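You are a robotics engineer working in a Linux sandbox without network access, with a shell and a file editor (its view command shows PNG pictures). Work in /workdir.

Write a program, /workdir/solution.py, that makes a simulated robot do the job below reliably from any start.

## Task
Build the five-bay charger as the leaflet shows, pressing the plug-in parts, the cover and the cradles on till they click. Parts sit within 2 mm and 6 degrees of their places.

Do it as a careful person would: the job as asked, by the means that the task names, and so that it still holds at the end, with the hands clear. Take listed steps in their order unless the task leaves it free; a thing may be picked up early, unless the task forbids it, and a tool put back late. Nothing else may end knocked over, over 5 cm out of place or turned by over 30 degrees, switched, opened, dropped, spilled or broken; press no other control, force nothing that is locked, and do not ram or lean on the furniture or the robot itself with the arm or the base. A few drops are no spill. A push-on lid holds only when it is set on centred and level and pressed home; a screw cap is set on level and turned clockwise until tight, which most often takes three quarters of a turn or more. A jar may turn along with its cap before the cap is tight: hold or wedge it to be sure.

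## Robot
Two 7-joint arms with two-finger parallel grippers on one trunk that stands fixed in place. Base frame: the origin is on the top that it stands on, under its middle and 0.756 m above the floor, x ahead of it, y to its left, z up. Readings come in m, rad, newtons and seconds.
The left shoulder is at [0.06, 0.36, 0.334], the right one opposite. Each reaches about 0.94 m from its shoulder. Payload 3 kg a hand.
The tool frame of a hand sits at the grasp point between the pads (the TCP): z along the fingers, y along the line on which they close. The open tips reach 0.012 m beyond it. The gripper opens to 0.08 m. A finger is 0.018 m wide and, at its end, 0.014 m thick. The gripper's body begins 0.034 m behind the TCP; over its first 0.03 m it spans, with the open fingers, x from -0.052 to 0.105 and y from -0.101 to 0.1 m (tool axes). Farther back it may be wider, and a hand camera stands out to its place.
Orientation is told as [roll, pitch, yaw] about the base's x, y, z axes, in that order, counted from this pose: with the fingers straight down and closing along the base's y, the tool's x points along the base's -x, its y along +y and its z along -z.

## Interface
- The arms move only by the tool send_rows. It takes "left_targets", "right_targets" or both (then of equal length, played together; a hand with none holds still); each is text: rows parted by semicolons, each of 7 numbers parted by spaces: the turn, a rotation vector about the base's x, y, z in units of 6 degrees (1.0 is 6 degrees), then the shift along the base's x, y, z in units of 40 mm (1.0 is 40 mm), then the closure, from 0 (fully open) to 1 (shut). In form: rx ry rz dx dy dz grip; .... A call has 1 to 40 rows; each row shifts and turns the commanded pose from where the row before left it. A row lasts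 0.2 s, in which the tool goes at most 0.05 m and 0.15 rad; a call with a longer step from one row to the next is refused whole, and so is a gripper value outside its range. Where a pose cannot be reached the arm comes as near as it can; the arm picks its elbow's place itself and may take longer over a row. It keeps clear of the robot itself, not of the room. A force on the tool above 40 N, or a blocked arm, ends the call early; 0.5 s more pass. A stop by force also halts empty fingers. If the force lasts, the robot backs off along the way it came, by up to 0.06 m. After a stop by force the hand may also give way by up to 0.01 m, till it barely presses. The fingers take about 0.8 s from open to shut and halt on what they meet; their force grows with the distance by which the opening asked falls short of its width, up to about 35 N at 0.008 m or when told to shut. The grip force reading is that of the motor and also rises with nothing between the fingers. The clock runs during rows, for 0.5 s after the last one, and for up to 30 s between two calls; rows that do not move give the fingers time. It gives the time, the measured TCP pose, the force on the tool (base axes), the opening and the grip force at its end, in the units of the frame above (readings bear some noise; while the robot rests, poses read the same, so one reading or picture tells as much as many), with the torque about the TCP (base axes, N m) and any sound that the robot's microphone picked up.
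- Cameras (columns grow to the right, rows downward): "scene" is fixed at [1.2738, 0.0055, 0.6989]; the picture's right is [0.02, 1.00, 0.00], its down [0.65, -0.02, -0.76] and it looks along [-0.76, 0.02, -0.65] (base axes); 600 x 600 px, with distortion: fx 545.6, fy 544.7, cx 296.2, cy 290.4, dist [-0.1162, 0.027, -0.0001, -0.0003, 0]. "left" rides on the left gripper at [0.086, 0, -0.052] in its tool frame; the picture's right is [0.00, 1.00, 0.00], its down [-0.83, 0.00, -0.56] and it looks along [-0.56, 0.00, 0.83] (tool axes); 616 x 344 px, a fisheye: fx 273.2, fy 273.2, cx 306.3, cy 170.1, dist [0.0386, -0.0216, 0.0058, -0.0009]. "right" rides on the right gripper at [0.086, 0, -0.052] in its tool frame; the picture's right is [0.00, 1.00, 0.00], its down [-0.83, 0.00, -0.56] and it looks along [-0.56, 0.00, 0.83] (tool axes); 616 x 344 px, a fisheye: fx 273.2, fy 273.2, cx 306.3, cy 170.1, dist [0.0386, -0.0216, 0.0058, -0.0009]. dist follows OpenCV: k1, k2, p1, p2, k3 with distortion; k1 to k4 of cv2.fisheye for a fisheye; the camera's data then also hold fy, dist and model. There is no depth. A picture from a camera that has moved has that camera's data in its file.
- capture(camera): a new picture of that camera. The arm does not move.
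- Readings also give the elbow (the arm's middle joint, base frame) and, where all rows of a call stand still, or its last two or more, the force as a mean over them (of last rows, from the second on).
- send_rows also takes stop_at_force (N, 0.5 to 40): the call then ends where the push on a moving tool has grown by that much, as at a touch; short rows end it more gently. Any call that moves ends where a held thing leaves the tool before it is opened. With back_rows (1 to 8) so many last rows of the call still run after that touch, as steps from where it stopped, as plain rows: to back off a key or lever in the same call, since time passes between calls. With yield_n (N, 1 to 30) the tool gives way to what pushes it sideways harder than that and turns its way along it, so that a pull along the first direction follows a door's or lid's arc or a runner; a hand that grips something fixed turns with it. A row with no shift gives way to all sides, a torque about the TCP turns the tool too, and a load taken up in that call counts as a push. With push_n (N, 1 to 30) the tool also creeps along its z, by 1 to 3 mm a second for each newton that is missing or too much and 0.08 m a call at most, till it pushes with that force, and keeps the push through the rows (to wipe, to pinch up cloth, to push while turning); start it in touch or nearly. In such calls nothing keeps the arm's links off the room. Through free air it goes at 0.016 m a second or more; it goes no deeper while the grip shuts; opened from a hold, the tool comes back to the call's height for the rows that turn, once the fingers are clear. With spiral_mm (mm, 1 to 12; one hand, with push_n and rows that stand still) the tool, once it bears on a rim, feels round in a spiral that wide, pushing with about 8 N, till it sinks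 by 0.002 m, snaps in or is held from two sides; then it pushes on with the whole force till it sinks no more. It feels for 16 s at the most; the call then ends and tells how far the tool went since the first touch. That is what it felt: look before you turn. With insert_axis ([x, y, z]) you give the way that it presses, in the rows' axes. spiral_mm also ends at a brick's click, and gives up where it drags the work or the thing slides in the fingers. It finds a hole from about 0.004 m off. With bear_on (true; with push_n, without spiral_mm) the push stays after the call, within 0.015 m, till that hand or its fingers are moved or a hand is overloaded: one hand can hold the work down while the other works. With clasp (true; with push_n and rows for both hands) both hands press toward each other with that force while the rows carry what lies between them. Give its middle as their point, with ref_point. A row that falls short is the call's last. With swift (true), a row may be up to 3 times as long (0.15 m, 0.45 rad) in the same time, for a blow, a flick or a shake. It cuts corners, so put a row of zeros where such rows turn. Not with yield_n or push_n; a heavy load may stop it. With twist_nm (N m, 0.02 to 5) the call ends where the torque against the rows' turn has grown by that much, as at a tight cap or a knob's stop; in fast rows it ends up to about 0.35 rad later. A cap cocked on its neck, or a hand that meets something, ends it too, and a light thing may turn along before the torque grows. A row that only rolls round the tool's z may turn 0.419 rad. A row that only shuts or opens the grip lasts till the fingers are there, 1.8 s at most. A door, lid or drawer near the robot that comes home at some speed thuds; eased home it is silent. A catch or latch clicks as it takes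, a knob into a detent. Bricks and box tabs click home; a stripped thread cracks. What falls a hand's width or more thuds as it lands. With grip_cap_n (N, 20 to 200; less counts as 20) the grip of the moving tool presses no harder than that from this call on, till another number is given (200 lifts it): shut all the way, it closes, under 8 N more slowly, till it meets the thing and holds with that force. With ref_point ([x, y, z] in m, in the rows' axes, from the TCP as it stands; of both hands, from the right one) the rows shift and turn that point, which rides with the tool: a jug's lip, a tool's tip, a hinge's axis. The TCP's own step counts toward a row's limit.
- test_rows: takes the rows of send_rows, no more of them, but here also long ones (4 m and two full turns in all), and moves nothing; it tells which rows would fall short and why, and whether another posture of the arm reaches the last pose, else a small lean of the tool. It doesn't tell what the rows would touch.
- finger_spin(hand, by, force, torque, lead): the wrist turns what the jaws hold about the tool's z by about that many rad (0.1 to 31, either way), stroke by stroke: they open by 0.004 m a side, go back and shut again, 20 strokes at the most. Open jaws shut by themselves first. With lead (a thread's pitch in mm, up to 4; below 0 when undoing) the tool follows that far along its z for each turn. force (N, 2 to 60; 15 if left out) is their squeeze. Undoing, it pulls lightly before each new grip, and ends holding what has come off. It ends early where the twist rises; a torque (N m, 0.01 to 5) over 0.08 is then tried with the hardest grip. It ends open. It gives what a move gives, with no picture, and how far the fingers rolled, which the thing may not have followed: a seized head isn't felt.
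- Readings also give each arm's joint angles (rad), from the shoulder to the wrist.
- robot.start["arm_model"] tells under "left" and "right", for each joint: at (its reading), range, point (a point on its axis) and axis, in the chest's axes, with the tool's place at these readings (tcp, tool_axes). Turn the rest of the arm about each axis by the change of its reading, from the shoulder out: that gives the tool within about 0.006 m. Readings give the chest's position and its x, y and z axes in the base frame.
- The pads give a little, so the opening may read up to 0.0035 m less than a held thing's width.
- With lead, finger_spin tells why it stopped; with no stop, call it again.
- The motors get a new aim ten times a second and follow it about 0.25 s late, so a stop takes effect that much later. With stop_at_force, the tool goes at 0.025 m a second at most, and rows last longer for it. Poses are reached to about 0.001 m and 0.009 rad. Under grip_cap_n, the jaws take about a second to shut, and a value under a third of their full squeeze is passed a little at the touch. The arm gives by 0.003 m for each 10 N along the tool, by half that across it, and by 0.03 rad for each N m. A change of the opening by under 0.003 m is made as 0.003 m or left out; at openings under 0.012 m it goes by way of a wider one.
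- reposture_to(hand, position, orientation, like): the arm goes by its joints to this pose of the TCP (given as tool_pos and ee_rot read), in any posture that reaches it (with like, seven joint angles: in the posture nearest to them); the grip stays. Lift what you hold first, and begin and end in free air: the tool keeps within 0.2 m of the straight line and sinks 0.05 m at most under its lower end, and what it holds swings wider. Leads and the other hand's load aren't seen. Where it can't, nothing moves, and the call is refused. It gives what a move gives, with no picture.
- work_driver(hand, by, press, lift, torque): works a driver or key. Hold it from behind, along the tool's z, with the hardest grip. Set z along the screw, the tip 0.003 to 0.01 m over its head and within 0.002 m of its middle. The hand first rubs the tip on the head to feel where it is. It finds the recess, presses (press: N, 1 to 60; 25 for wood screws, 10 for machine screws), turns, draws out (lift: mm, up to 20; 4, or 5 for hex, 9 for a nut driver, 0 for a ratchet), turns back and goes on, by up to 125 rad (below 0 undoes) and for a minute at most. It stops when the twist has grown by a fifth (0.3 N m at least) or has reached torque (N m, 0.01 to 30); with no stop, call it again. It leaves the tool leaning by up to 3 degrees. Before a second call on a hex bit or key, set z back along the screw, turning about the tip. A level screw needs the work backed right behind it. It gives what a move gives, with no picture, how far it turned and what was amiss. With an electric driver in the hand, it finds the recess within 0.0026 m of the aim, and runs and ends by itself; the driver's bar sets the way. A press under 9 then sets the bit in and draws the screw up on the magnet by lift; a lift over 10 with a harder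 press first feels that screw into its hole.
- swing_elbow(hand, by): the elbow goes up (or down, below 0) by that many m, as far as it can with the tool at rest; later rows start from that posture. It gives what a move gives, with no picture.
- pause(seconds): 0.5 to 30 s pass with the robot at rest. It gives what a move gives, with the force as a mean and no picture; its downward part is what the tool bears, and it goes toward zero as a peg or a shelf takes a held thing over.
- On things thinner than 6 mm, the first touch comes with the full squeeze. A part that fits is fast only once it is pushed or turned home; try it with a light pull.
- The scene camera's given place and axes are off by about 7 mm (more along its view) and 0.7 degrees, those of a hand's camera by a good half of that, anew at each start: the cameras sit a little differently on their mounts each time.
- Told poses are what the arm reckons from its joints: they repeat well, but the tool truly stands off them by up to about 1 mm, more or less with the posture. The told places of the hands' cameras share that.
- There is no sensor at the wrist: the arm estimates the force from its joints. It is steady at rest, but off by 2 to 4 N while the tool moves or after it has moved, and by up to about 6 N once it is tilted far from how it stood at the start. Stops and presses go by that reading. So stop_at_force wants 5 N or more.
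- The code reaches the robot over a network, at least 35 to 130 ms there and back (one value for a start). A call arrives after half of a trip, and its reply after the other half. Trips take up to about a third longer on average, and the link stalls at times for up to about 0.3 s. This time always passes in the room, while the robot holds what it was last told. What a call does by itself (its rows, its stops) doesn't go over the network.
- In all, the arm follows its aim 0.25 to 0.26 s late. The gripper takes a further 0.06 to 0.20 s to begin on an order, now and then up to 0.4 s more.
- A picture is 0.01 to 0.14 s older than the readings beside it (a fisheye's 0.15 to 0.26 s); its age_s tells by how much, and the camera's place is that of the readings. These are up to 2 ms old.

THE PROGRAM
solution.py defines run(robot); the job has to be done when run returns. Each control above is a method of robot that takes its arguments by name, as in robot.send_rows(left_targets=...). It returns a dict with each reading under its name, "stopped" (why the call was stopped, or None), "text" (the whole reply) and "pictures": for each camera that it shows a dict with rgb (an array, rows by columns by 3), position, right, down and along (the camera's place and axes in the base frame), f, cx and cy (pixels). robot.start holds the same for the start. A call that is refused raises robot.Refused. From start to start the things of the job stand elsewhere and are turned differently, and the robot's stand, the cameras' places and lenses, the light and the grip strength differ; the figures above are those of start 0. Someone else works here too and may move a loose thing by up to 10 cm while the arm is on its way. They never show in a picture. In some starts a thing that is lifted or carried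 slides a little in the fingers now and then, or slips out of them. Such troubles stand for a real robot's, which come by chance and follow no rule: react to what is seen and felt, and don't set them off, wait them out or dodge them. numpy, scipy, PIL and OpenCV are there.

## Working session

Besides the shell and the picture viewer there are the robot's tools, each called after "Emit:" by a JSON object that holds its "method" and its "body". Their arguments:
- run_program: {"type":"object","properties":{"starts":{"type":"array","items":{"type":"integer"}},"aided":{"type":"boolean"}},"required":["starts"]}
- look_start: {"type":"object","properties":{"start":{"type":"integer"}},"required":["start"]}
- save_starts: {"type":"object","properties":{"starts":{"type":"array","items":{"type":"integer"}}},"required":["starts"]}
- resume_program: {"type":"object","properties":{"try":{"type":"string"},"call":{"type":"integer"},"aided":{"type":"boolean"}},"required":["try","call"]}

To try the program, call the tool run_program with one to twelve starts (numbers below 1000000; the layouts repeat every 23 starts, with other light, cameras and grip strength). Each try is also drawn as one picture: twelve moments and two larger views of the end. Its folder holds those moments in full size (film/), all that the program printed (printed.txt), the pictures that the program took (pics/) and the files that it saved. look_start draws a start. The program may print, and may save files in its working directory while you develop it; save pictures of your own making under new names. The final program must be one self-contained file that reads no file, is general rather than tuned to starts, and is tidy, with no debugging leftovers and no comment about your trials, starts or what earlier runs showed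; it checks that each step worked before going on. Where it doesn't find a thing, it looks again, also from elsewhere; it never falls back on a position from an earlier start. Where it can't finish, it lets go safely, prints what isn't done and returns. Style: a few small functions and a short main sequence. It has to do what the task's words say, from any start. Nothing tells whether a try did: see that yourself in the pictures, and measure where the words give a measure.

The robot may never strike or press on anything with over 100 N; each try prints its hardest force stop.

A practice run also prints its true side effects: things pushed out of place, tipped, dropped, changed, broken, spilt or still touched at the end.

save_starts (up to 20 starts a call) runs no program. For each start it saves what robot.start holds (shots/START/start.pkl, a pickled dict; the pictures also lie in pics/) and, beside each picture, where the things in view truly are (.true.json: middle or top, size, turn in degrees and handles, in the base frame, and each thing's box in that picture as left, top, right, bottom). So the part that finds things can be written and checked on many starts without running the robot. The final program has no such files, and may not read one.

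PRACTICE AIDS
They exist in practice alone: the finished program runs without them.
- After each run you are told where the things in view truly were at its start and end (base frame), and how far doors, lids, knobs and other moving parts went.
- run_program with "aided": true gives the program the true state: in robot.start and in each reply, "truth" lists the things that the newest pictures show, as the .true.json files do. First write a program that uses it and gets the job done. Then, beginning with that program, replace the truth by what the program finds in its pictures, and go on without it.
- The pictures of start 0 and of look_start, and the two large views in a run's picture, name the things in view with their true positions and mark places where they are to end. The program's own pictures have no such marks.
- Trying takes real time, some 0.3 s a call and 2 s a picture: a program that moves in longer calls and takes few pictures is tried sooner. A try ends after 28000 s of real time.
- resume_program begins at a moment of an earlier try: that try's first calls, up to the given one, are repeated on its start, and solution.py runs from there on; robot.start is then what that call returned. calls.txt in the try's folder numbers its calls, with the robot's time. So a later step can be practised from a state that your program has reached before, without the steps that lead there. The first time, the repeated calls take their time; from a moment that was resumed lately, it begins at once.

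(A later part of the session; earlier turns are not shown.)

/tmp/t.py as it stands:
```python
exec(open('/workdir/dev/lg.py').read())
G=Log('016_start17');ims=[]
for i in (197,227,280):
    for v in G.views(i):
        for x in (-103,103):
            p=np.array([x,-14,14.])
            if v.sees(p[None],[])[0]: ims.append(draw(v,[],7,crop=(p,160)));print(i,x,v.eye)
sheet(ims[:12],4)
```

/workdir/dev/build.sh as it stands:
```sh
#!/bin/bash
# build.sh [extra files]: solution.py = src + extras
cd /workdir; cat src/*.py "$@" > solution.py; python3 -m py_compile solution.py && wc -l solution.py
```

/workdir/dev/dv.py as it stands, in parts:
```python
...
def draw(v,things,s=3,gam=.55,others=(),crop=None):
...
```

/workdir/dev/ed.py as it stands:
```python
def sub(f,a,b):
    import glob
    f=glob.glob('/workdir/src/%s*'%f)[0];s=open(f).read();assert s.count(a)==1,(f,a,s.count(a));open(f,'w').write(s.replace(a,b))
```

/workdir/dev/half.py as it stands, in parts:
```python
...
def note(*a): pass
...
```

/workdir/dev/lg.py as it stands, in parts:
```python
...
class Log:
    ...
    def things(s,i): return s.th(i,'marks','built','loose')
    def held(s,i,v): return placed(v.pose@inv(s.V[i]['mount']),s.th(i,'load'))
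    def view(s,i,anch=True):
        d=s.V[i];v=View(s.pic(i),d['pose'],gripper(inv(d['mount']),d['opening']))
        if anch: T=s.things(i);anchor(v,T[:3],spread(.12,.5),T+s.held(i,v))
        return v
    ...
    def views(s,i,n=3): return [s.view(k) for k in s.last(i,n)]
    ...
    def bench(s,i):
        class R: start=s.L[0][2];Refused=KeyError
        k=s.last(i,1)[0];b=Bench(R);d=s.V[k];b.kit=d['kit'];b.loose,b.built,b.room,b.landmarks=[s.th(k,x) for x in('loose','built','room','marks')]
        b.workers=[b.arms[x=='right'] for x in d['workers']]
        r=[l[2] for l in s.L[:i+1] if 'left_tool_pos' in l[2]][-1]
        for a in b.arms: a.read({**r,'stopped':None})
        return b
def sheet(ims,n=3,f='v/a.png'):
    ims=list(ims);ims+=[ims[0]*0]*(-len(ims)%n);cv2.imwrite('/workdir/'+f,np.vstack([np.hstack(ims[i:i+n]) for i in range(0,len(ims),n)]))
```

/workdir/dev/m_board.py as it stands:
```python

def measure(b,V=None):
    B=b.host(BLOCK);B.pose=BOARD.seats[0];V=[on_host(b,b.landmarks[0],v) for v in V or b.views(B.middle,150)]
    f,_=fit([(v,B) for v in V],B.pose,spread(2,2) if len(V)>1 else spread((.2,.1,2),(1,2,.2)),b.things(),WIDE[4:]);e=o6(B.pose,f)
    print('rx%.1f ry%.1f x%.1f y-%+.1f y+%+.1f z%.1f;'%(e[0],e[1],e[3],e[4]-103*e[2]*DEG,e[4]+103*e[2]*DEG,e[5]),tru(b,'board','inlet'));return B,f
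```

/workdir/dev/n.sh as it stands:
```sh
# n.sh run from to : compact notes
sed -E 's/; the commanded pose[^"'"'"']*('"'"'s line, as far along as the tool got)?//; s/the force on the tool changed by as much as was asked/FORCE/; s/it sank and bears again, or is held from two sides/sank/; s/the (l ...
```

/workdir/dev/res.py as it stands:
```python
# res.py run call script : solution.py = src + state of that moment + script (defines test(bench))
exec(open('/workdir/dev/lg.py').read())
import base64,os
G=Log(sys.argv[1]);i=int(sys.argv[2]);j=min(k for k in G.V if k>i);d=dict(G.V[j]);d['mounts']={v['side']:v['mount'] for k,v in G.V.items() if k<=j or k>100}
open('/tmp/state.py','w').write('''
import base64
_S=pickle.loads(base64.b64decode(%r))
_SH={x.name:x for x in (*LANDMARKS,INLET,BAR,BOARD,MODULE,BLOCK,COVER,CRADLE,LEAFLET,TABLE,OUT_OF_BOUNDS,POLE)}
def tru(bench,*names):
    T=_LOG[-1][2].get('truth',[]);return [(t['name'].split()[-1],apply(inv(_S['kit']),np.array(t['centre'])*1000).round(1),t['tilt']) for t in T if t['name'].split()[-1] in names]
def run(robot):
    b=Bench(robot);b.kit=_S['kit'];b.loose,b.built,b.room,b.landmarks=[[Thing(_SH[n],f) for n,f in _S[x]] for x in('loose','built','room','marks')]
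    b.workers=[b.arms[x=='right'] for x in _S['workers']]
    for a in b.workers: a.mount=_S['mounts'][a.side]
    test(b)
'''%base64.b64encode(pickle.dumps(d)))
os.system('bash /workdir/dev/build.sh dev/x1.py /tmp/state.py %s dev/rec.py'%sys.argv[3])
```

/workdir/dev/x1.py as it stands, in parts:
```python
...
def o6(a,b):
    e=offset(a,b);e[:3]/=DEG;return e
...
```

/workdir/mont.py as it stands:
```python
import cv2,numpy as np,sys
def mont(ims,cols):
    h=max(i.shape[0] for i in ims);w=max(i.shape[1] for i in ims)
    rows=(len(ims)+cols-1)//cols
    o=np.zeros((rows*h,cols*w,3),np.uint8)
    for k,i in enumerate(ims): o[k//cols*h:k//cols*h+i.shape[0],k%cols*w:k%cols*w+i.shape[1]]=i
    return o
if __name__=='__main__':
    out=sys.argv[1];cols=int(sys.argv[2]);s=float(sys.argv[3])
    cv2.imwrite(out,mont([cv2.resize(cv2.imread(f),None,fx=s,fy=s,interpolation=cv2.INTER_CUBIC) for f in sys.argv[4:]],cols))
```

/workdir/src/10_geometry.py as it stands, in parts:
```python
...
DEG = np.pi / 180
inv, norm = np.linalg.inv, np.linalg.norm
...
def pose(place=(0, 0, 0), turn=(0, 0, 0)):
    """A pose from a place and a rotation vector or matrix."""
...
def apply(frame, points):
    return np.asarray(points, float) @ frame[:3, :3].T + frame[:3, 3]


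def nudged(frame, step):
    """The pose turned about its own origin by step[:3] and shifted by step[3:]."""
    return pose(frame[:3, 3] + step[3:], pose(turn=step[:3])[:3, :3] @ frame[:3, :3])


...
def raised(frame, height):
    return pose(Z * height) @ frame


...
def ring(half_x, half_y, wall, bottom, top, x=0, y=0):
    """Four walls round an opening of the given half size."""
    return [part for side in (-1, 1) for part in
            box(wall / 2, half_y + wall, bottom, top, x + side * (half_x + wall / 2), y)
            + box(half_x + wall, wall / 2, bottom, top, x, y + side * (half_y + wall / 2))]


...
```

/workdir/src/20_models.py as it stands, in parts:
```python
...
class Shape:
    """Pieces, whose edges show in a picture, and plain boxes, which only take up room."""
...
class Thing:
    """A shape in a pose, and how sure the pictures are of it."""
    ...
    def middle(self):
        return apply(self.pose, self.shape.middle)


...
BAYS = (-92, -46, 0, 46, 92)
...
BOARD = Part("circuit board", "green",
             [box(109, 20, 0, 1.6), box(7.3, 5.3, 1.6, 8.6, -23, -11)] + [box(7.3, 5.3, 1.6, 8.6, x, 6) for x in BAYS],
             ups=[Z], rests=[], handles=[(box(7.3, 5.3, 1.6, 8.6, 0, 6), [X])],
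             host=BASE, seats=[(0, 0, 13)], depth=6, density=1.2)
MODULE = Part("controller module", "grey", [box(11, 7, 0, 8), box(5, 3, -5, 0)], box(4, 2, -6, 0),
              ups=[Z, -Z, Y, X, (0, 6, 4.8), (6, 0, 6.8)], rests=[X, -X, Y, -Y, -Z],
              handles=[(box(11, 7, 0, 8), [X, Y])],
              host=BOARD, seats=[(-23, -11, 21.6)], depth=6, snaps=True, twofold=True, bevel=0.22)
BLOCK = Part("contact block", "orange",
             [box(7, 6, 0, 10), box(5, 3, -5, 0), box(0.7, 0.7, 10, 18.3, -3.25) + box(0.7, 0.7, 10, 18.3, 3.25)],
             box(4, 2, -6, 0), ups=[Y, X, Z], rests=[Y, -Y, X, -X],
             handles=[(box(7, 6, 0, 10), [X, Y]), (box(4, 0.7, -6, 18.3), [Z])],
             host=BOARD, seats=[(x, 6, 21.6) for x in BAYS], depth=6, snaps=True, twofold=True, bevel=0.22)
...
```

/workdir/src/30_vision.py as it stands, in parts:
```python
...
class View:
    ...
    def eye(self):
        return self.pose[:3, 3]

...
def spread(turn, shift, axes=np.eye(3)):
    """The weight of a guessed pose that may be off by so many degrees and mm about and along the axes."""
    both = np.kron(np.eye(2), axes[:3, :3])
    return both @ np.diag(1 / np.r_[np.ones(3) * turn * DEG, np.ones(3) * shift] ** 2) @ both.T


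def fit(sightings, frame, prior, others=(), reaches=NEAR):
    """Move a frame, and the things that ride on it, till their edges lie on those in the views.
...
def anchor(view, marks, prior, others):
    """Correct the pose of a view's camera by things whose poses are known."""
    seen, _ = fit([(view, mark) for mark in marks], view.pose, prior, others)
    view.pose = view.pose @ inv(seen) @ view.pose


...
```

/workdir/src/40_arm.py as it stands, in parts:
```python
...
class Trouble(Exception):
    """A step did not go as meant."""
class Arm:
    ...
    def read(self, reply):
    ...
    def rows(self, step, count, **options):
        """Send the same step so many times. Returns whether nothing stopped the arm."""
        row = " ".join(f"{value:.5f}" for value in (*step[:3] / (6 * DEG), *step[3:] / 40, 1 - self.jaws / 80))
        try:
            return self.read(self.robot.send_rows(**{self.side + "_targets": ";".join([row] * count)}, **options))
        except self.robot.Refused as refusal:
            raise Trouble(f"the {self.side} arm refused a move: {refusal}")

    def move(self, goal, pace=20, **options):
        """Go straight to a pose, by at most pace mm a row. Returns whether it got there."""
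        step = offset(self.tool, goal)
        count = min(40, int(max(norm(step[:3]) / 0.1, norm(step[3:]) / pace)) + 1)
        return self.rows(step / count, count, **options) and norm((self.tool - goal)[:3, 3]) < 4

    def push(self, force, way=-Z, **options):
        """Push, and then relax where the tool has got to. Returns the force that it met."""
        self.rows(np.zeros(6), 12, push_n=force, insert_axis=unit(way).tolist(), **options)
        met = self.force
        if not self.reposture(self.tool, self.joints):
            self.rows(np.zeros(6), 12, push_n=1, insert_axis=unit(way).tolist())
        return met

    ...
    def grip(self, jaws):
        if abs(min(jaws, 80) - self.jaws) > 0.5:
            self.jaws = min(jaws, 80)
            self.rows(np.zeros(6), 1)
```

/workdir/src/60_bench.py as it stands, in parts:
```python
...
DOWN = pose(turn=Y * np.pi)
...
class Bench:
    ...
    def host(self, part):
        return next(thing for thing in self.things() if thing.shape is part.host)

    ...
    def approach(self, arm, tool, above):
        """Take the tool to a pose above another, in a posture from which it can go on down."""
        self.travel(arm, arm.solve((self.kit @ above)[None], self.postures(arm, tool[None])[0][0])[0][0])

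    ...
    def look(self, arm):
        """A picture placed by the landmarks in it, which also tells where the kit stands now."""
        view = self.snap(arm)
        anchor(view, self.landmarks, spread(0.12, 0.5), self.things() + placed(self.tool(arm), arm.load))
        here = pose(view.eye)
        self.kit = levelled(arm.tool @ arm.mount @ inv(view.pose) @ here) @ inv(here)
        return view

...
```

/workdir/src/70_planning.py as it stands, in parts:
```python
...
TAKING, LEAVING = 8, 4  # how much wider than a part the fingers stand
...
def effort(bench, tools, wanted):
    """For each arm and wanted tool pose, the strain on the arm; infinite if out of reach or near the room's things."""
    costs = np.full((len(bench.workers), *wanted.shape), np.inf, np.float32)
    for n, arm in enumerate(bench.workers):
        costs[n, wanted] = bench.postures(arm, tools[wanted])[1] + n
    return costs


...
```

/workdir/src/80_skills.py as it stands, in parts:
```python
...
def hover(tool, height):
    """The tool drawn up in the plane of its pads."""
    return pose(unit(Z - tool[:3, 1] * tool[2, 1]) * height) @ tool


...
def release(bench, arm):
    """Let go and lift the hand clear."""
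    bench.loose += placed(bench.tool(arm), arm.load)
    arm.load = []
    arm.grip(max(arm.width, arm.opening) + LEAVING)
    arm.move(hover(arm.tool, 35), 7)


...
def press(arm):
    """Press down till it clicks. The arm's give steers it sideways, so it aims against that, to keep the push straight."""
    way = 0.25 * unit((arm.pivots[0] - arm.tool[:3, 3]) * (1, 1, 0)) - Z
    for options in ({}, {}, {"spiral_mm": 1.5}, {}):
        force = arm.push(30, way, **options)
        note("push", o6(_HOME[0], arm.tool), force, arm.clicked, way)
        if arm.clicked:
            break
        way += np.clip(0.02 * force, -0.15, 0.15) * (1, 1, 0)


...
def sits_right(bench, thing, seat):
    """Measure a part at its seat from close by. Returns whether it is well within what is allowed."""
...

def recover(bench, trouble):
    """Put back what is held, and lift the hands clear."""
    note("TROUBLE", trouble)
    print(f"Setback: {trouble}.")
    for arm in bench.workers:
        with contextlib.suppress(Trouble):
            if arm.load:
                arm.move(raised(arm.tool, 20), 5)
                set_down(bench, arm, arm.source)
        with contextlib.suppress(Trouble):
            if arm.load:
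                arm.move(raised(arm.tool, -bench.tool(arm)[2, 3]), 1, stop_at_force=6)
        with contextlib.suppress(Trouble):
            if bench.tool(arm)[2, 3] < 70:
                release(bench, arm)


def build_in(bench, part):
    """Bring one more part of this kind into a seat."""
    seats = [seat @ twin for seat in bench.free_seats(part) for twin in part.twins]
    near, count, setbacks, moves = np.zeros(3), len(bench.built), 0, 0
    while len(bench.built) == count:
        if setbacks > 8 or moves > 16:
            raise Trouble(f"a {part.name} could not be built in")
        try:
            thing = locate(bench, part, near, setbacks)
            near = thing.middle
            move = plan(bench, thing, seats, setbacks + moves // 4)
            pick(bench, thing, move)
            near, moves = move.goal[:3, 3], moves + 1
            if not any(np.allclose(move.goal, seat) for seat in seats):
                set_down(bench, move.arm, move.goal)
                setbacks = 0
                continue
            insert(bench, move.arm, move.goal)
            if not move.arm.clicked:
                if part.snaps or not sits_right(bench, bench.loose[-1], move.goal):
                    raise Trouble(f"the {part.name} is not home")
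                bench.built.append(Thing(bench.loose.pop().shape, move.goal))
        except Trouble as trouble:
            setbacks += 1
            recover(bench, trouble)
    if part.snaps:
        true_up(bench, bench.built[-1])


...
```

```bash
cd /workdir; sed -i 's/OUT_OF_BOUNDS,POLE)}/OUT_OF_BOUNDS,STAND)};_SH["pole between the arms"]=STAND/' dev/res.py; sed -i 's/POLE/STAND/g' dev/plan2.py; for r in 019 020; do cat runs/${r}_*/printed.txt | sed 's/array//g;s/  */ /g;s/0\././g' | cut -c1-190 | head -30; echo; done; grep -n -A22 "^def test" runs/020_*/solution.py | cut -c1-220; bash dev/n.sh 016_start13 195 214 150
```

```text
down [. . . . . .] [.7 .7 2.9] None rx.2 ry.1 x.3 y-+.6 y+-2.5 z.3; [('inlet', ([121.5, -.9, 11.1]), 0), ('board', ([ 1.2, -1.8, 17.1]), 1)]
spiral [ .4 -1.02 1.1 -1.1 -1. -1.5 ] [.7 1.1 2.1] None rx.2 ry.1 x-.1 y-+.5 y+-2.3 z.3; [('inlet', ([12.1, -1.2, 11.1]), 0), ('board', ([-.2, -2.1, 17.1]), 1)]
(12, False) [ .22 -1.48 1.16 -.8 -1.1 -1.6 ] [.4 1.1 1.8] None rx.2 ry.1 x-.1 y-+.3 y+-2.4 z.3; [('inlet', ([12.1, -1.2, 11.1]), 0), ('board', ([-.2, -2.1, 17.1]), 1)]
(16, False) [ .01 -1.89 1.09 -.7 -1.2 -2. ] [.9 1.2 1.7] None rx.2 ry.1 x-.3 y-+.0 y+-2.4 z.3; [('inlet', ([121. , -1.8, 11.1]), 0), ('board', ([ .6, -2.6, 17.1]), 1)]
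(20, True) [-.35 -2.39 1.14 -1.1 -1.1 -4.3 ] [.9 1. 2.2] None rx.2 ry.0 x-.3 y--.2 y+-2.2 z.3; [('inlet', ([12.1, -1.2, 11.1]), 0), ('board', ([-.8, -2.9, 17.1]), 1)]
(25, True) [-.67 -2.94 1.09 -.6 -1.2 -4.7 ] [1.6 .6 1.1] None rx.2 ry.1 x-.2 y--.5 y+-2.3 z.3; [('inlet', ([121. , -1.8, 11.1]), 0), ('board', ([ .1, -3.5, 17.1]), 1)]
(30, True) [-1.39 -3.73 1.11 -.3 -1.2 -5.2 ] [.7 1.3 1.7] None rx.2 ry.0 x-.1 y--.6 y+-2.1 z.3; [('inlet', ([121. , -1.8, 11.1]), 0), ('board', ([ .1, -3.5, 17.1]), 1)]
rx1.5 ry.2 x-.1 y--.3 y+-2.5 z.0; [('inlet', ([121. , -1.8, 11.1]), 0), ('board', ([ .1, -3.5, 17.1]), 1)]

rx-.0 ry.0 x.1 y--.2 y+-.5 z.2; [('inlet', ([121.8, -2.3, 11.1]), 0), ('board', ([ .6, -2.6, 17.1]), 0)]
[ .2 -.1 -2.3] 4.6 [0]; [ . -.1 -3.3] 5.6 [0]; [ . -.1 -3.3] 5.5 [0]; [ . -.1 -3.5] 6.6 [0]; [ . -.1 -3.7] 7.9 [0]; [ . -.1 -3.7] 7.9 [0]; [ .1 -.4 -4.4] 9.4 [0]; [ . -.4 -4.4] 1.2 [0]; [ .1
up [0]
(0, 1.2) [-.1 .6 -4.1] [ .6 -.7 2. ] [0] up [2]
rx-.0 ry-.1 x.4 y-+1.4 y++.0 z.1; [('inlet', ([121. , -1.8, 11.1]), 0), ('board', ([ .3, -1.2, 2.1]), 2)]

1427:def test(b):
1428-    arm=b.workers[0];arm.jaws=0;start=arm.tool
1429-    def tilt(): return [t[2] for t in tru(b,'board')]
1430-    def where(): return (b.kit[:3,:3].T@(arm.tool-start)[:3,3]).round(1)
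1431-    measure(b,[b.look(arm)])
1432-    arm.rows(np.r_[0,0,0,0,0,-3.],1)
1433-    for k in range(9):
1434-        arm.rows(np.r_[0,0,0,0,0,-.7],1);print(where(),arm.force[2],tilt(),end='; ')
1435-    print()
1436-    for dx,dy in ((0,1.2),(0,.6),(.8,0),(-.8,0),(0,0),(0,-.6),(0,-1.2),(0,-2),(0,0)):
1437-        arm.move(raised(arm.tool,5));t=tilt();print('up',t)
1438-        if t!=[0]: break
1439-        g=pose(b.kit[:3,:3]@(dx,dy,0))@start;arm.move(g,4)
1440-        arm.move(raised(arm.tool,-11),.8,stop_at_force=10);print((dx,dy),where(),arm.force,tilt(),end=' ')
1441-    measure(b,[b.look(arm)])
1442-
1443-class _Rec:
1444-    def __init__(s,r): s._r=r; s.start=r.start; s.Refused=r.Refused; _LOG.append(('start',{},r.start))
1445-    def __getattr__(s,n):
1446-        f=getattr(s._r,n)
1447-        def g(**k):
1448-            try: o=f(**k)
1449-            except s.Refused as e: note('REFUSED',n,str(e)); _LOG.append((n,k,{'refused':str(e)})); raise
[195] inspect module [294.21 145.58 6.91] 16 ([294.1, 145.2, 7.], .67
[195] plan 4.37 left 22.0 [0 0 -8.] twist 0 tilt [0, 0, 0] [-23 -11 21.6] [0 0 1.]
[198] last look [.09 .12 -.05 -.13 -.05 -.26] .67 .67 81
[200] gripped 22.0 21.1 [-.49 .08 .06] [-2.2 -.4 2.6]
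[205] load [-.01 -0 .01 .12 -.08 .15] .5 21.1 T[.2 -.2 -.8] -0
[205] line [.1 .17 -.08 -.96 -1.6 -11.61] .63
[207] load [-.01 -.01 0 -.03 -.01 -.05] .46 21.1 T[1.3 .1 -.] -0
[207] line [-.02 -.07 .15 .1 .68 -.31] .6
[209] load [-.01 -.01 .01 -0 -.01 -.01] .44 21.1 T[.5 .1 -.8] -0
[209] line [-.04 -.36 -.03 0 -.26 .14] .6
[210] TEXT ["stop 12: FORCE"]
[210] down [-.15 .32 .03 .04 -.56 3.96] [-.7 .5 4.3] 
[211] TEXT ['went: [-.0023, .002, -.0037]', 'heard: snap', 'stop 12: sank']
[212] spiral [-.74 -.82 -.2 -2.06 1.44 .26] [.2 -1.6 2.2]
[214] push [-1.33 -1.51 -.19 -1.66 1.24 -.94] [-1.4 -.3 30.4] True [-.2 .15 -1.]
```

```bash
cd /workdir; grep -n "def draw" -A14 dev/dv.py; grep -E "inspect controller" runs/016_start5/notes.txt runs/015_start8/notes.txt | cut -c1-160; grep -E "\] (load|line)" runs/016_start5/notes.txt | sed -n '20,34p' | cut -c1-60
```

```text
6:def draw(v,things,s=3,gam=.55,others=(),crop=None):
7-    im=cv2.resize((255*(v.picture['rgb']/255)**gam).astype(np.uint8)[...,::-1],None,fx=s,fy=s,interpolation=cv2.INTER_CUBIC)
8-    for th in things:
9-        k=v.edges(th,list(things)+list(others))
10-        for u in (v.project(apply(th.pose,th.shape.points[k]))+.5)*s-.5: cv2.circle(im,tuple(np.round(u*4).astype(int)),3,(0,0,255),-1,cv2.LINE_AA,2)
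11-    if crop is not None:
12-        c=(v.project(crop[0])*s).astype(int);r=crop[1]
13-        im=cv2.copyMakeBorder(im,r,r,r,r,0);c=np.clip(c,0,np.array(im.shape[1::-1])-2*r);im=im[c[1]:c[1]+2*r,c[0]:c[0]+2*r]
14-    return im
15-def o6(a,b):
16-    e=offset(a,b);e[:3]/=DEG;return e
17-def tool_of(r,h): return pose(np.array(r[h+'_tool_pos'])*1000,Rotation.from_euler('xyz',r[h+'_ee_rot']).as_matrix()@np.diag([-1.,1,-1]))
18-def kit_truth(T):
19-    b=[t for t in T if 'board' in t['name']][0];return pose(np.array(b['centre'])*1000,Z*b['yaw']*DEG)@pose((0,-93,-12.3))
20-SETS={int(f.split('start')[1].split('/')[0]):f for f in glob.glob('/workdir/runs/00[89]_*/data.pkl')}
runs/016_start5/notes.txt:[199] inspect controller module [379.11  31.84  -2.07] 16 (array([383.9,  30.4,  -2. ]), np.float64(0.58))
runs/016_start5/notes.txt:[221] inspect controller module [200.11 180.22   8.22] 16 (array([199.8, 181. ,   7.1]), np.float64(0.56))
runs/016_start5/notes.txt:[244] inspect controller module [197.86 181.47  11.89] 16 (array([199.6, 179.9,  10.7]), np.float64(0.52))
runs/016_start5/notes.txt:[270] inspect controller module [296.05  45.02  10.91] 16 (array([296.8,  44.8,   9.3]), np.float64(0.61))
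runs/015_start8/notes.txt:[189] inspect controller module [100.67 -99.3    1.95] 16 (array([102.3, -93.3,   2.1]), np.float64(0.49))
runs/015_start8/notes.txt:[211] inspect controller module [179.99 179.36  11.4 ] 16 (array([179.5, 181. ,  10.9]), np.float64(0.56))
runs/015_start8/notes.txt:[233] inspect controller module [237.85  45.    11.49] 16 (array([237.2,  45.2,   9.2]), np.float64(0.64))
[149] line [ 0.24  0.3   0.27 -0.83  0.18  0.07] 0.67
[151] load [-0.   -0.01  0.    0.    0.01 -0.  ] 0.33 15.0 T
[151] line [-0.14 -0.16 -0.26  0.96  0.27 -0.57] 0.65
[153] load [-0.   -0.01 -0.    0.01 -0.01 -0.  ] 0.4 15.0 T[
[153] line [-0.08 -0.17 -0.25 -0.6   0.04 -0.25] 0.71
[179] load [-0.21  0.02  0.01 -0.   -0.03 -0.02] 0.48 13.8 T
[179] line [ -0.16   0.13  -0.01   1.11  -0.69 -11.84] 0.57
[181] load [-0.06  0.01  0.   -0.05 -0.05 -0.05] 0.35 13.8 T
[181] line [-0.11  0.18 -0.02 -0.39  0.1  -0.35] 0.73
[209] load [-0.01 -0.01  0.   -0.03  0.05 -0.04] 0.31 12.9 T
[209] line [  0.07   0.27  -0.11  -0.6   -0.24 -12.06] 0.9
[211] load [-0.01 -0.01  0.01  0.04  0.03  0.04] 0.4 12.9 T[
[211] line [-0.23 -0.13 -0.09 -0.15 -0.56  0.11] 0.92
[231] load [ 0.   -0.01  0.01  0.26  0.14  0.33] 0.66 12.9 T
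[231] line [  0.36  -0.01  -0.05   0.78  -0.19 -12.38] 0.88
```

```bash
cd /workdir; cat > dev/q8.py <<'E'
exec(open('/workdir/dev/lg.py').read())
ims=[]
L=Log('016_start5')
for i in (221,244):
    j=min(k for k in L.V if k>i);m=[t for t in L.things(j) if t.shape is MODULE]
    for v in L.views(i): ims.append(draw(v,m,5,1,crop=(m[0].middle,200)))
L=Log('016_start13');v=L.view(209);m=L.held(209,v);T=[t for t in L.things(209) if t.shape is BOARD]
ims.append(draw(v,[],4,.8,crop=(m[0].middle,200)));ims.append(draw(v,m+T,4,.8,crop=(m[0].middle,200)))
v=L.view(205);ims.append(draw(v,T,7,.6,others=L.held(205,v),crop=(np.array([-23,-11,21.]),200)))
sheet(ims)
E
python3 dev/q8.py
```

```text
(no output)
```

View /workdir/v/a.png

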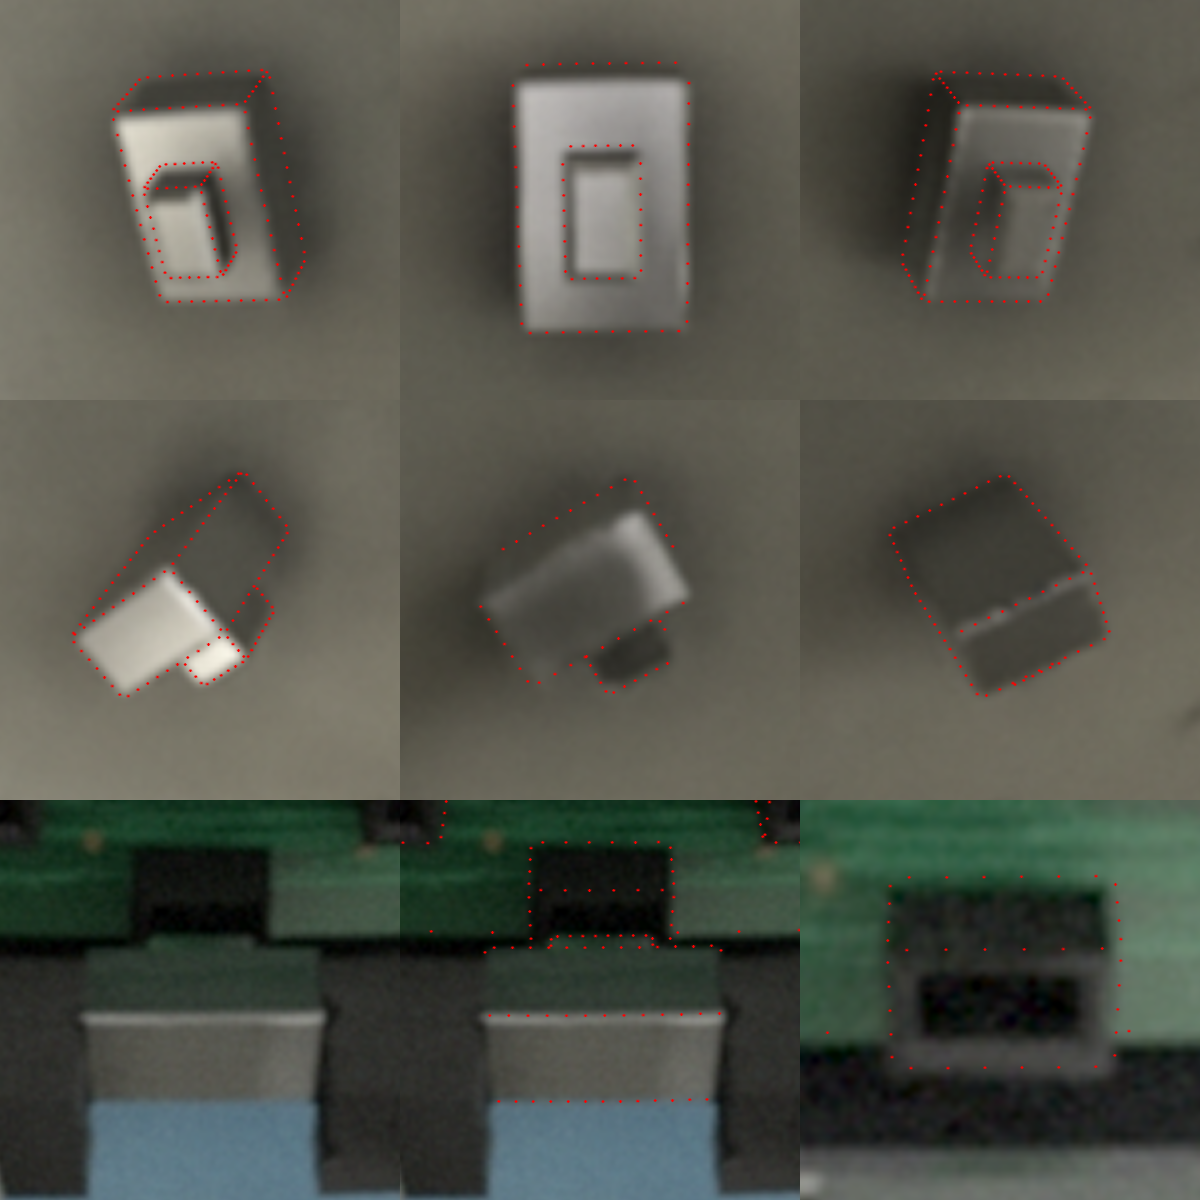

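```bash
cd /workdir; cat > dev/q9.py <<'E'
exec(open('/workdir/dev/lg.py').read())
import re
np.set_printoptions(suppress=True,precision=2,linewidth=200)
S=Shape('s',[ring(5.3,3.3,2,1.6,8.6)],density=4);res=[]
for d in sorted(glob.glob('runs/016_*')):
    L=Log(d[5:]);N=open(d+'/notes.txt').read()
    i=int(re.findall(r'\[(\d+)\] SEATED circuit',N)[-1]);B=Thing(BOARD,BOARD.seats[0]);T=[t for t in L.things(i) if t.shape is not BOARD]
    V=L.views(i)
    for v in V: anchor(v,[B],spread((.12,.12,.5),(1,1,.3)),T+[B])
    out=[]
    for x,y in [(-23,-11)]+[(x,6) for x in BAYS]:
        t=Thing(S,pose((x,y,13)));f,_=fit([(v,t) for v in V],t.pose,spread(.01,(2,2,.01)),T,(2,2,1.5,1.5));out.append((f-t.pose)[:2,3])
    res.append(out);print(d,np.ravel(out))
    j=[k for k in L.V if L.V[k]['load'] and 'module' in L.V[k]['load'][0][0]]
    for k in j[-6:]:
        v=L.view(k);H=L.held(k,v)
        if norm(H[0].middle[:2]-(-23,-11))>5: continue
        anchor(v,[B],spread((.12,.12,.5),(1,1,.3)),T+[B]+H);H=L.held(k,v)
        t=Thing(S,pose((-23,-11,13)));f,_=fit([(v,t)],t.pose,spread(.01,(2,2,.01)),T+H,(3,2,2,1.5,1.5))
        print('    ',k,v.eye.round(),(f-t.pose)[:2,3],'held',H[0].pose[:3,3]-(-23,-11,21.6))
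print(np.mean(res,0).ravel())
E
python3 dev/q9.py | sed 's/  */ /g;s/0\././g'
```

```text
runs/016_start1 [-.06 .21 .01 .07 -.03 .15 .04 .04 .1 .09 .03 .1 ]
 203 [-26. 84. 94.] [ .01 -.07] held [-.46 1.73 19.76]
 205 [-27. 83. 83.] [.02 .14] held [-.68 -.06 9.14]
 207 [-25. 83. 83.] [-.03 .37] held [.73 .48 9.51]
 209 [-25. 82. 81.] [-.01 .64] held [ .13 -.31 8.05]
runs/016_start13 [ . .18 .08 .06 -.05 .14 .03 .03 .01 .03 -.02 .13]
 205 [-24. 76. 11.] [.03 .45] held [ 1.04 1.48 2.76]
 207 [-25. 73. 99.] [.22 .58] held [-.09 -.65 9.26]
 209 [-25. 74. 98.] [-.02 .42] held [. .27 8.85]
runs/016_start15 [-.04 .24 -.11 -.05 -.03 .25 -. .12 -.03 .07 .01 .15]
 230 [-18. 79. 112.] [.02 .35] held [ 2.05 1.02 2.87]
 232 [-21. 77. 101.] [-.04 .61] held [-.45 -.62 9.41]
 234 [-21. 78. 10.] [.01 1.04] held [.06 .5 8.16]
runs/016_start17 [-.06 .07 .11 .17 -.03 .12 .03 .1 .02 .03 .07 .09]
 213 [-24. 82. 9.] [.09 .17] held [-.74 -1.42 21.36]
 215 [-23. 83. 78.] [.05 .05] held [-.24 -.27 8.93]
runs/016_start3 [ .01 .11 -.03 .06 -.05 .26 .04 .08 .08 .07 .02 .06]
 207 [-112. -12. 111.] [-.04 .02] held [-1.05 -1.29 21.42]
 209 [-112. -11. 98.] [ .02 -.01] held [-.83 -.18 8.34]
 211 [-111. -11. 98.] [-. -.01] held [-.21 .72 8.44]
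 213 [-11. -12. 99.] [-.06 -.05] held [ .61 -.35 9.67]
runs/016_start4 [-.08 .14 .06 .05 -.06 .13 .1 .02 .11 -. . .08]
 227 [-28. 68. 102.] [.01 .13] held [-.27 .54 2.88]
 229 [-28. 67. 9.] [.07 .82] held [-.57 .61 8.34]
 231 [-27. 67. 92.] [-.01 .56] held [.73 .07 9.89]
 233 [-27. 67. 9.] [-.04 .54] held [ .34 -.04 8.55]
runs/016_start5 [-.06 -.03 .07 .1 -.06 .1 -.01 .05 .03 .03 .02 .14]
 278 [-105. -11. 114.] [-.09 -.14] held [ .19 .94 21.94]
 280 [-105. -11. 101.] [-.17 .59] held [-.18 .68 8.58]
 282 [-105. -12. 10.] [-.04 .3 ] held [ .34 -.61 8.8 ]
 284 [-106. -11. 102.] [-.2 .34] held [-1.01 -.07 9.81]
 286 [-104. -11. 101.] [.04 .59] held [.69 .32 8.57]
runs/016_start9 [-.05 .08 .03 .17 -.04 .06 -.03 .11 .04 .03 .09 .09]
 209 [-16. 75. 106.] [.04 .33] held [-.72 -.13 2.54]
 211 [-16. 76. 94.] [.11 .69] held [-.32 .1 9.35]
[-.04 .13 .03 .08 -.04 .15 .02 .07 .04 .04 .03 .11]
```

```bash
cd /workdir; cat > /tmp/e.py <<'E'
exec(open('/workdir/dev/ed.py').read())
sub('80','''def recover(bench, trouble):''','''def pinch_back(bench, x, side):
    """Close the jaws on the block at x and the base's wall on that side, till the two are as far apart as they should be."""
    width = 35 - 6 * side
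    tools = pose((x, side * (29 - width / 2), 18.5), -X * side * 4 * DEG) @ raised(DOWN, 12) @ BLOCK.twins
    strains = effort(bench, tools, np.ones(2, bool))
    if strains.min() == np.inf:
        raise Trouble("the end of the board is out of reach")
    arm, tool = bench.workers[strains.argmin() // 2], tools[strains.argmin() % 2]
    arm.width = width
    arm.grip(width + TAKING + 2)
    bench.approach(arm, tool, hover(tool, 25))
    bench.look(arm)
    arm.move(bench.kit @ tool, 4, stop_at_force=8)
    arm.grip(width - 1)
    note("pinch", x, side, o6(tool, bench.tool(arm)), arm.opening, arm.force)
    release(bench, arm)


def centre_board(bench):
    """Check that the pressing has not wedged an end of the board aside, and bring it back if it has."""
    board, seat = bench.host(BLOCK), BOARD.seats[0]
    for _ in range(4):
        try:
            sits_right(bench, board, seat)
            x, y, _ = max(apply(board.pose, [X * BAYS[0], X * BAYS[-1]]), key=lambda end: abs(end[1]))
            note("board end", x, y)
            if abs(y) < 1.2:
                return
            pinch_back(bench, x, -np.sign(y))
        except Trouble as trouble:
            recover(bench, trouble)
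        finally:
            board.pose = seat
    print("The circuit board may not sit straight.")


def recover(bench, trouble):''')
sub('80','''                build_in(bench, part)
''','''                build_in(bench, part)
            if part is BLOCK:
                centre_board(bench)
''')
sub('80','''    for options in ({}, {}, {"spiral_mm": 1.5}, {}):
        force = arm.push(30, way, **options)''','''    for newtons, options in ((20, {}), (30, {}), (30, {}), (30, {"spiral_mm": 1.5}), (30, {})):
        force = arm.push(newtons, way, **options)''')
E
python3 /tmp/e.py; for s in 1 17; do grep -E "SEATED contact" runs/016_start$s/notes.txt | tail -1; done
cat dev/m_board.py > /tmp/t.py; cat >> /tmp/t.py <<'E'
def test(b):
    centre_board(b); measure(b)
E
```

```text
[576] SEATED contact block [ 0.65 -0.07  0.67  0.06 -0.21  0.46] 0.69
[598] SEATED contact block [ 0.9   0.35 -0.33  0.21 -0.29  0.6 ] 0.63
```

```bash
cd /workdir; python3 dev/res.py 016_start1 576 /tmp/t.py; head -3 runs/016_start1/calls.txt | cut -c1-200
```

```text
1488 solution.py
1 1.4 s send_rows
2 3.2 s reposture_to
3 4.4 s send_rows
```

Emit:
{"method": "resume_program", "body": {"try": "016_start1", "call": 576, "aided": true}}

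```text
start 1: the program ran to its end; ended at 1052 s after 63 calls; force stops 0; side effects: none; picture: runs/022_start1/film.png
truly, at the start (base frame, m): power inlet middle [0.489, 0.076, 0.009], turned 60.0 degrees; ballast bar middle [0.366, 0.093, 0.007], turned 146.0 degrees; ballast bar middle [0.715, 0.38, 0.007], turned 107.0 degrees; charger circuit board middle [0.587, 0.172, 0.014], turned 33.0 degrees; contact block middle [0.838, 0.12, -0.001], turned 80.0 degrees; contact block middle [0.867, 0.163, 0.008], turned 57.0 degrees; contact block middle [0.822, 0.384, 0.008], turned -46.0 degrees; contact block middle [0.711, 0.266, 0.008], turned 85.0 degrees; contact block middle [0.844, 0.253, 0.008], turned -112.0 degrees; controller module middle [0.865, 0.338, 0.009], turned 51.0 degrees; charger cover middle [0.532, 0.235, 0.016], turned 33.0 degrees; charger cradle middle [0.556, -0.043, 0.017], turned -68.0 degrees; charger cradle middle [0.443, -0.061, 0.017], turned 33.0 degrees; charger cradle middle [0.384, -0.172, 0.011], turned 100.0 degrees; charger cradle middle [0.457, 0.041, 0.017], turned 33.0 degrees; charger cradle middle [0.278, 0.036, 0.017], turned 1.0 degrees
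truly, at the end (base frame, m): power inlet middle [0.738, 0.161, 0.014], turned 33.0 degrees; charger circuit board middle [0.638, 0.094, 0.02], turned 33.0 degrees; contact block middle [0.713, 0.148, 0.031], turned 32.0 degrees; contact block middle [0.674, 0.123, 0.031], turned 33.0 degrees; contact block middle [0.596, 0.074, 0.031], turned 33.0 degrees; contact block middle [0.557, 0.049, 0.031], turned -147.0 degrees; contact block middle [0.635, 0.099, 0.031], turned 33.0 degrees; controller module middle [0.624, 0.072, 0.025], turned 34.0 degrees; charger cover middle [0.532, 0.235, 0.016], turned 33.0 degrees; charger cradle middle [0.556, -0.043, 0.017], turned -68.0 degrees; charger cradle middle [0.443, -0.061, 0.017], turned 33.0 degrees; charger cradle middle [0.384, -0.172, 0.011], turned 99.0 degrees; charger cradle middle [0.457, 0.041, 0.017], turned 33.0 degrees; charger cradle middle [0.278, 0.036, 0.017], turned 1.0 degrees; charger base middle [0.637, 0.095, 0.012], turned 33.0 degrees; charger kit pallet middle [0.597, 0.157, 0.002], turned 33.0 degrees
The circuit board may not sit straight.
rx2.0 ry0.2 x0.2 y-+0.3 y+-2.8 z0.1; [('inlet', array([120.8,   0.6,  11.2]), 0), ('board', array([ 0.5, -0.7, 17.2]), 1)]
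```

```bash
cd /workdir; bash dev/n.sh 022_start1 0 100 200; cat > dev/q8.py <<'E'
exec(open('/workdir/dev/lg.py').read())
ims=[]
L=Log(sys.argv[1]);K=list(L.V)
print(K)
for k in K[-3:]+[K[3]]:
    v=L.view(k);ims.append(draw(v,[],6,.6,crop=(np.array([103,-10,15.]),250)))
sheet(ims,2)
E
python3 dev/q8.py 022_start1
```

```text
[7] SEATED board [.67 .07 -.82 .06 -1.43 .27] .7
[7] board end 92.05 -2.7
[12] pinch 92.05 1.0 [-.18 -.11 -.01 .35 -.63 .31] 31.9 [.5 -2.3 -.2]
[21] SEATED board [1.09 .14 -.83 .33 -1.44 .17] .7
[21] board end 92.31 -2.69
[26] pinch 92.31 1.0 [-.13 -0 .1 -.22 -.98 -.06] 31.9 [3.1 -2.7 -.8]
[35] SEATED board [1.17 .17 -.85 .29 -1.44 .14] .69
[35] board end 92.27 -2.71
[40] pinch 92.27 1.0 [-.01 -.11 -.13 -.94 -.62 .21] 31.5 [1.2 -2.1 -.1]
[49] SEATED board [1.12 .18 -.86 .34 -1.41 .03] .69
[49] board end 92.31 -2.7
[54] pinch 92.31 1.0 [-.13 -.11 .03 -.31 -.67 1.41] 31.5 [.6 -1.6 1.6]
[63] time 63.33 5.58
[3, 5, 7, 10, 17, 19, 21, 24, 31, 33, 35, 38, 45, 47, 49, 52, 59, 61, 63]
```

View /workdir/v/a.png

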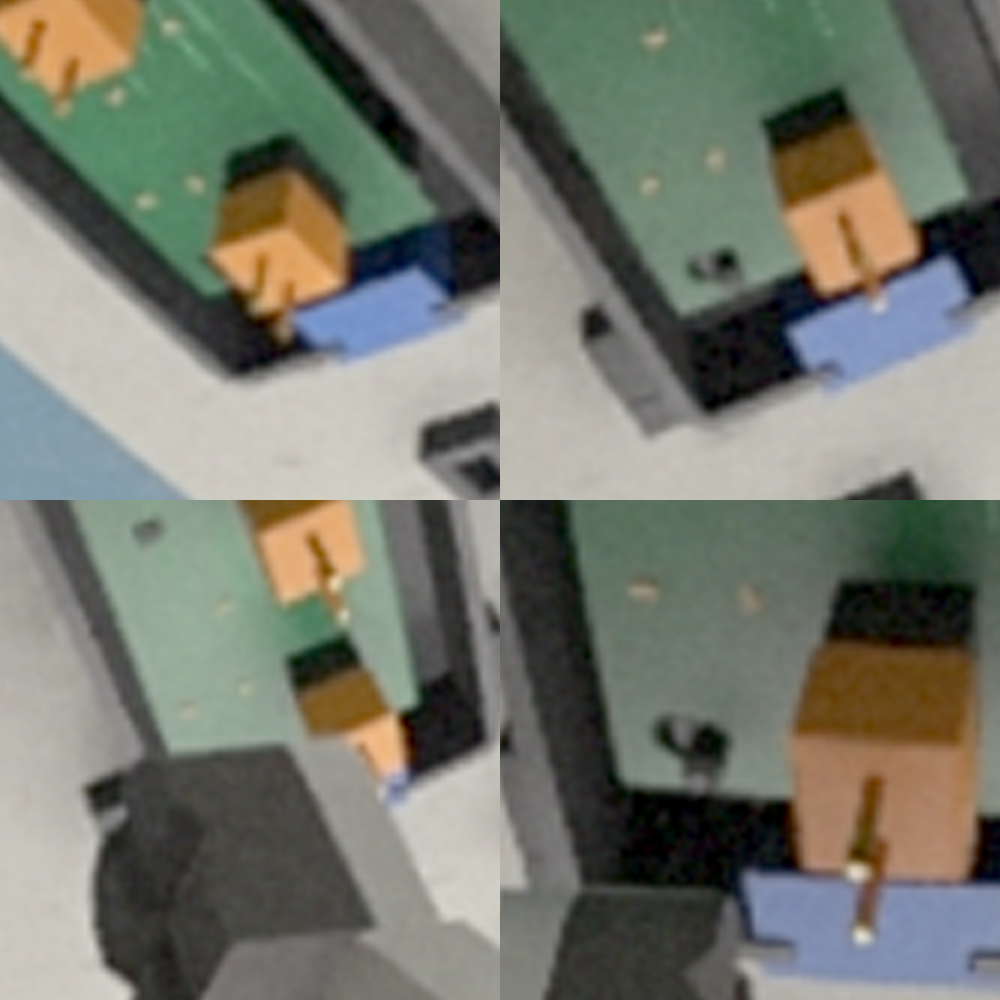

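```bash
cd /workdir; cat dev/m_board.py > /tmp/t.py; cat >> /tmp/t.py <<'E'
_rel=release
def release(b,arm):
    def show(): print(round(arm.opening,1),arm.reply[arm.side+'_grasp_force'],end='; ')
    show()
    for jaws in (25,0):
        arm.grip(jaws);show()
        for k in range(4):
            if arm.opening<29: break
            arm.rows(np.zeros(6),15);show()
        print()
        if arm.opening<29: break
    t0=arm.tool
    for name,ax,a in (('z',Z,2),('y',Y,2),('x',X,4)):
        for s in (1,-1,1,-1,0):
            if arm.opening<29: break
            arm.move(nudged(t0,np.r_[b.kit[:3,:3]@ax*a*s*DEG,0,0,-1*abs(s)]),stop_at_force=25);show()
        print(name,tru(b,'board','inlet'))
    _rel(b,arm)
def test(b):
    pinch_back(b,92,1); measure(b)
E
python3 dev/res.py 016_start1 576 /tmp/t.py
```

```text
1506 solution.py
```

Emit:
{"method": "resume_program", "body": {"try": "016_start1", "call": 576, "aided": true}}

```text
start 1: the program ran to its end; ended at 994 s after 15 calls; force stops 0; side effects: none; picture: runs/023_start1/film.png
truly, at the start (base frame, m): power inlet middle [0.489, 0.076, 0.009], turned 60.0 degrees; ballast bar middle [0.366, 0.093, 0.007], turned 146.0 degrees; ballast bar middle [0.715, 0.38, 0.007], turned 107.0 degrees; charger circuit board middle [0.587, 0.172, 0.014], turned 33.0 degrees; contact block middle [0.838, 0.12, -0.001], turned 80.0 degrees; contact block middle [0.867, 0.163, 0.008], turned 57.0 degrees; contact block middle [0.822, 0.384, 0.008], turned -46.0 degrees; contact block middle [0.711, 0.266, 0.008], turned 85.0 degrees; contact block middle [0.844, 0.253, 0.008], turned -112.0 degrees; controller module middle [0.865, 0.338, 0.009], turned 51.0 degrees; charger cover middle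 [0.532, 0.235, 0.016], turned 33.0 degrees; charger cradle middle [0.556, -0.043, 0.017], turned -68.0 degrees; charger cradle middle [0.443, -0.061, 0.017], turned 33.0 degrees; charger cradle middle [0.384, -0.172, 0.011], turned 100.0 degrees; charger cradle middle [0.457, 0.041, 0.017], turned 33.0 degrees; charger cradle middle [0.278, 0.036, 0.017], turned 1.0 degrees
truly, at the end (base frame, m): power inlet middle [0.737, 0.161, 0.014], turned 33.0 degrees; charger circuit board middle [0.638, 0.094, 0.02], turned 33.0 degrees; contact block middle [0.712, 0.148, 0.031], turned 33.0 degrees; contact block middle [0.674, 0.123, 0.031], turned 33.0 degrees; contact block middle [0.596, 0.074, 0.031], turned 33.0 degrees; contact block middle [0.557, 0.049, 0.031], turned -147.0 degrees; contact block middle [0.635, 0.099, 0.031], turned 33.0 degrees; controller module middle [0.624, 0.072, 0.025], turned 34.0 degrees; charger cover middle [0.532, 0.235, 0.016], turned 33.0 degrees; charger cradle middle [0.556, -0.043, 0.017], turned -68.0 degrees; charger cradle middle [0.443, -0.061, 0.017], turned 33.0 degrees; charger cradle middle [0.384, -0.172, 0.011], turned 99.0 degrees; charger cradle middle [0.457, 0.041, 0.017], turned 33.0 degrees; charger cradle middle [0.278, 0.036, 0.017], turned 1.0 degrees; charger base middle [0.637, 0.095, 0.012], turned 33.0 degrees; charger kit pallet middle [0.597, 0.157, 0.002], turned 33.0 degrees
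28.5 2.4; 26.6 3.1; 
z [('inlet', array([120. ,   1.1,  13.2]), 3), ('board', array([ 0.5, -0.7, 18.2]), 2)]
y [('inlet', array([120. ,   1.1,  13.2]), 3), ('board', array([ 0.5, -0.7, 18.2]), 2)]
x [('inlet', array([120. ,   1.1,  13.2]), 3), ('board', array([ 0.5, -0.7, 18.2]), 2)]
rx2.1 ry0.2 x0.2 y-+0.2 y+-2.8 z0.1; [('inlet', array([120. ,   1.1,  11.2]), 0), ('board', array([ 0.5, -0.7, 17.2]), 1)]
```

```bash
cd /workdir; bash dev/n.sh 023_start1 0 100 200; python3 - <<'E'
exec(open('/workdir/dev/lg.py').read())
for r,I in (('022_start1',range(7,15)),('023_start1',range(0,9))):
    L=Log(r)
    for i in I:
        n,k,o=L.L[i];print(i,n,o.get('left_opening'),o.get('left_grasp_force'),o.get('left_tool_pos'),o.get('left_ee_rot'),o.get('left_ft_force'),[(t['centre'][2],t['tilt']) for t in o.get('truth',[]) if 'inlet' in t['name']])
E
```

```text
[5] pinch 92 1 [-.13 -.52 -.1 .25 -2.28 2.42] 28.5 [2.2 -3.5 1.4]
[15] time 17.33 1.38
7 capture None None None None None [(0.014, 0)]
8 send_rows 0.0395 0.0 [0.6659, 0.0, 0.1582] [0.0, 0.0, 0.58] [-0.6, 0.1, 0.0] [(0.014, 0)]
9 reposture_to 0.0395 0.1 [0.7054, 0.1589, 0.0582] [-0.067, 0.002, 0.576] [-0.9, -0.6, 0.6] [(0.014, 0)]
10 capture None None None None None [(0.014, 0)]
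11 send_rows 0.0395 0.0 [0.7067, 0.1576, 0.0329] [-0.073, -0.002, 0.582] [-0.7, 0.4, 0.6] [(0.014, 0)]
12 send_rows 0.0319 11.8 [0.707, 0.1571, 0.0334] [-0.073, -0.002, 0.58] [0.5, -2.3, -0.2] [(0.015, 0)]
13 send_rows 0.0357 0.1 [0.7068, 0.1582, 0.0332] [-0.073, -0.002, 0.58] [-0.2, -0.2, -0.6] [(0.014, 0)]
14 send_rows 0.0357 0.0 [0.7053, 0.1599, 0.068] [-0.073, -0.003, 0.58] [0.5, 0.7, -1.5] [(0.014, 0)]
0 start 0.0794 0.0 [0.643, 0.0373, 0.0886] [0.001, -0.002, 0.579] [0.2, 0.2, 0.8] [(0.014, 0)]
1 send_rows 0.0395 0.0 [0.643, 0.0375, 0.0886] [0.0, -0.002, 0.579] [0.3, 0.3, 0.8] [(0.014, 0)]
2 reposture_to 0.0395 0.0 [0.7047, 0.1592, 0.058] [-0.07, 0.004, 0.581] [0.1, -1.6, 0.9] [(0.014, 0)]
3 capture None None None None None [(0.014, 0)]
4 send_rows 0.0395 0.1 [0.7055, 0.1583, 0.034] [-0.072, 0.0, 0.581] [-1.6, -0.3, 0.5] [(0.014, 0)]
5 send_rows 0.0285 2.4 [0.707, 0.1559, 0.0357] [-0.072, -0.009, 0.578] [2.2, -3.5, 1.4] [(0.016, 3)]
6 send_rows 0.0266 3.1 [0.7073, 0.155, 0.036] [-0.077, -0.011, 0.578] [2.8, -4.1, 2.0] [(0.016, 3)]
7 send_rows 0.0327 0.2 [0.7079, 0.1545, 0.0359] [-0.075, -0.01, 0.577] [-1.0, 0.2, 0.3] [(0.014, 0)]
8 send_rows 0.0327 0.1 [0.7042, 0.1598, 0.0689] [-0.072, -0.002, 0.576] [-0.4, 0.3, 0.1] [(0.014, 0)]
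```

```bash
cd /workdir; sed -i 's/width \/ 2), 18.5), -X \* side \* 4 \* DEG)/width \/ 2), 15.3), -X * side * 0 * DEG)/' src/80_skills.py; python3 dev/res.py 016_start1 576 /tmp/t.py
```

```text
1506 solution.py
```

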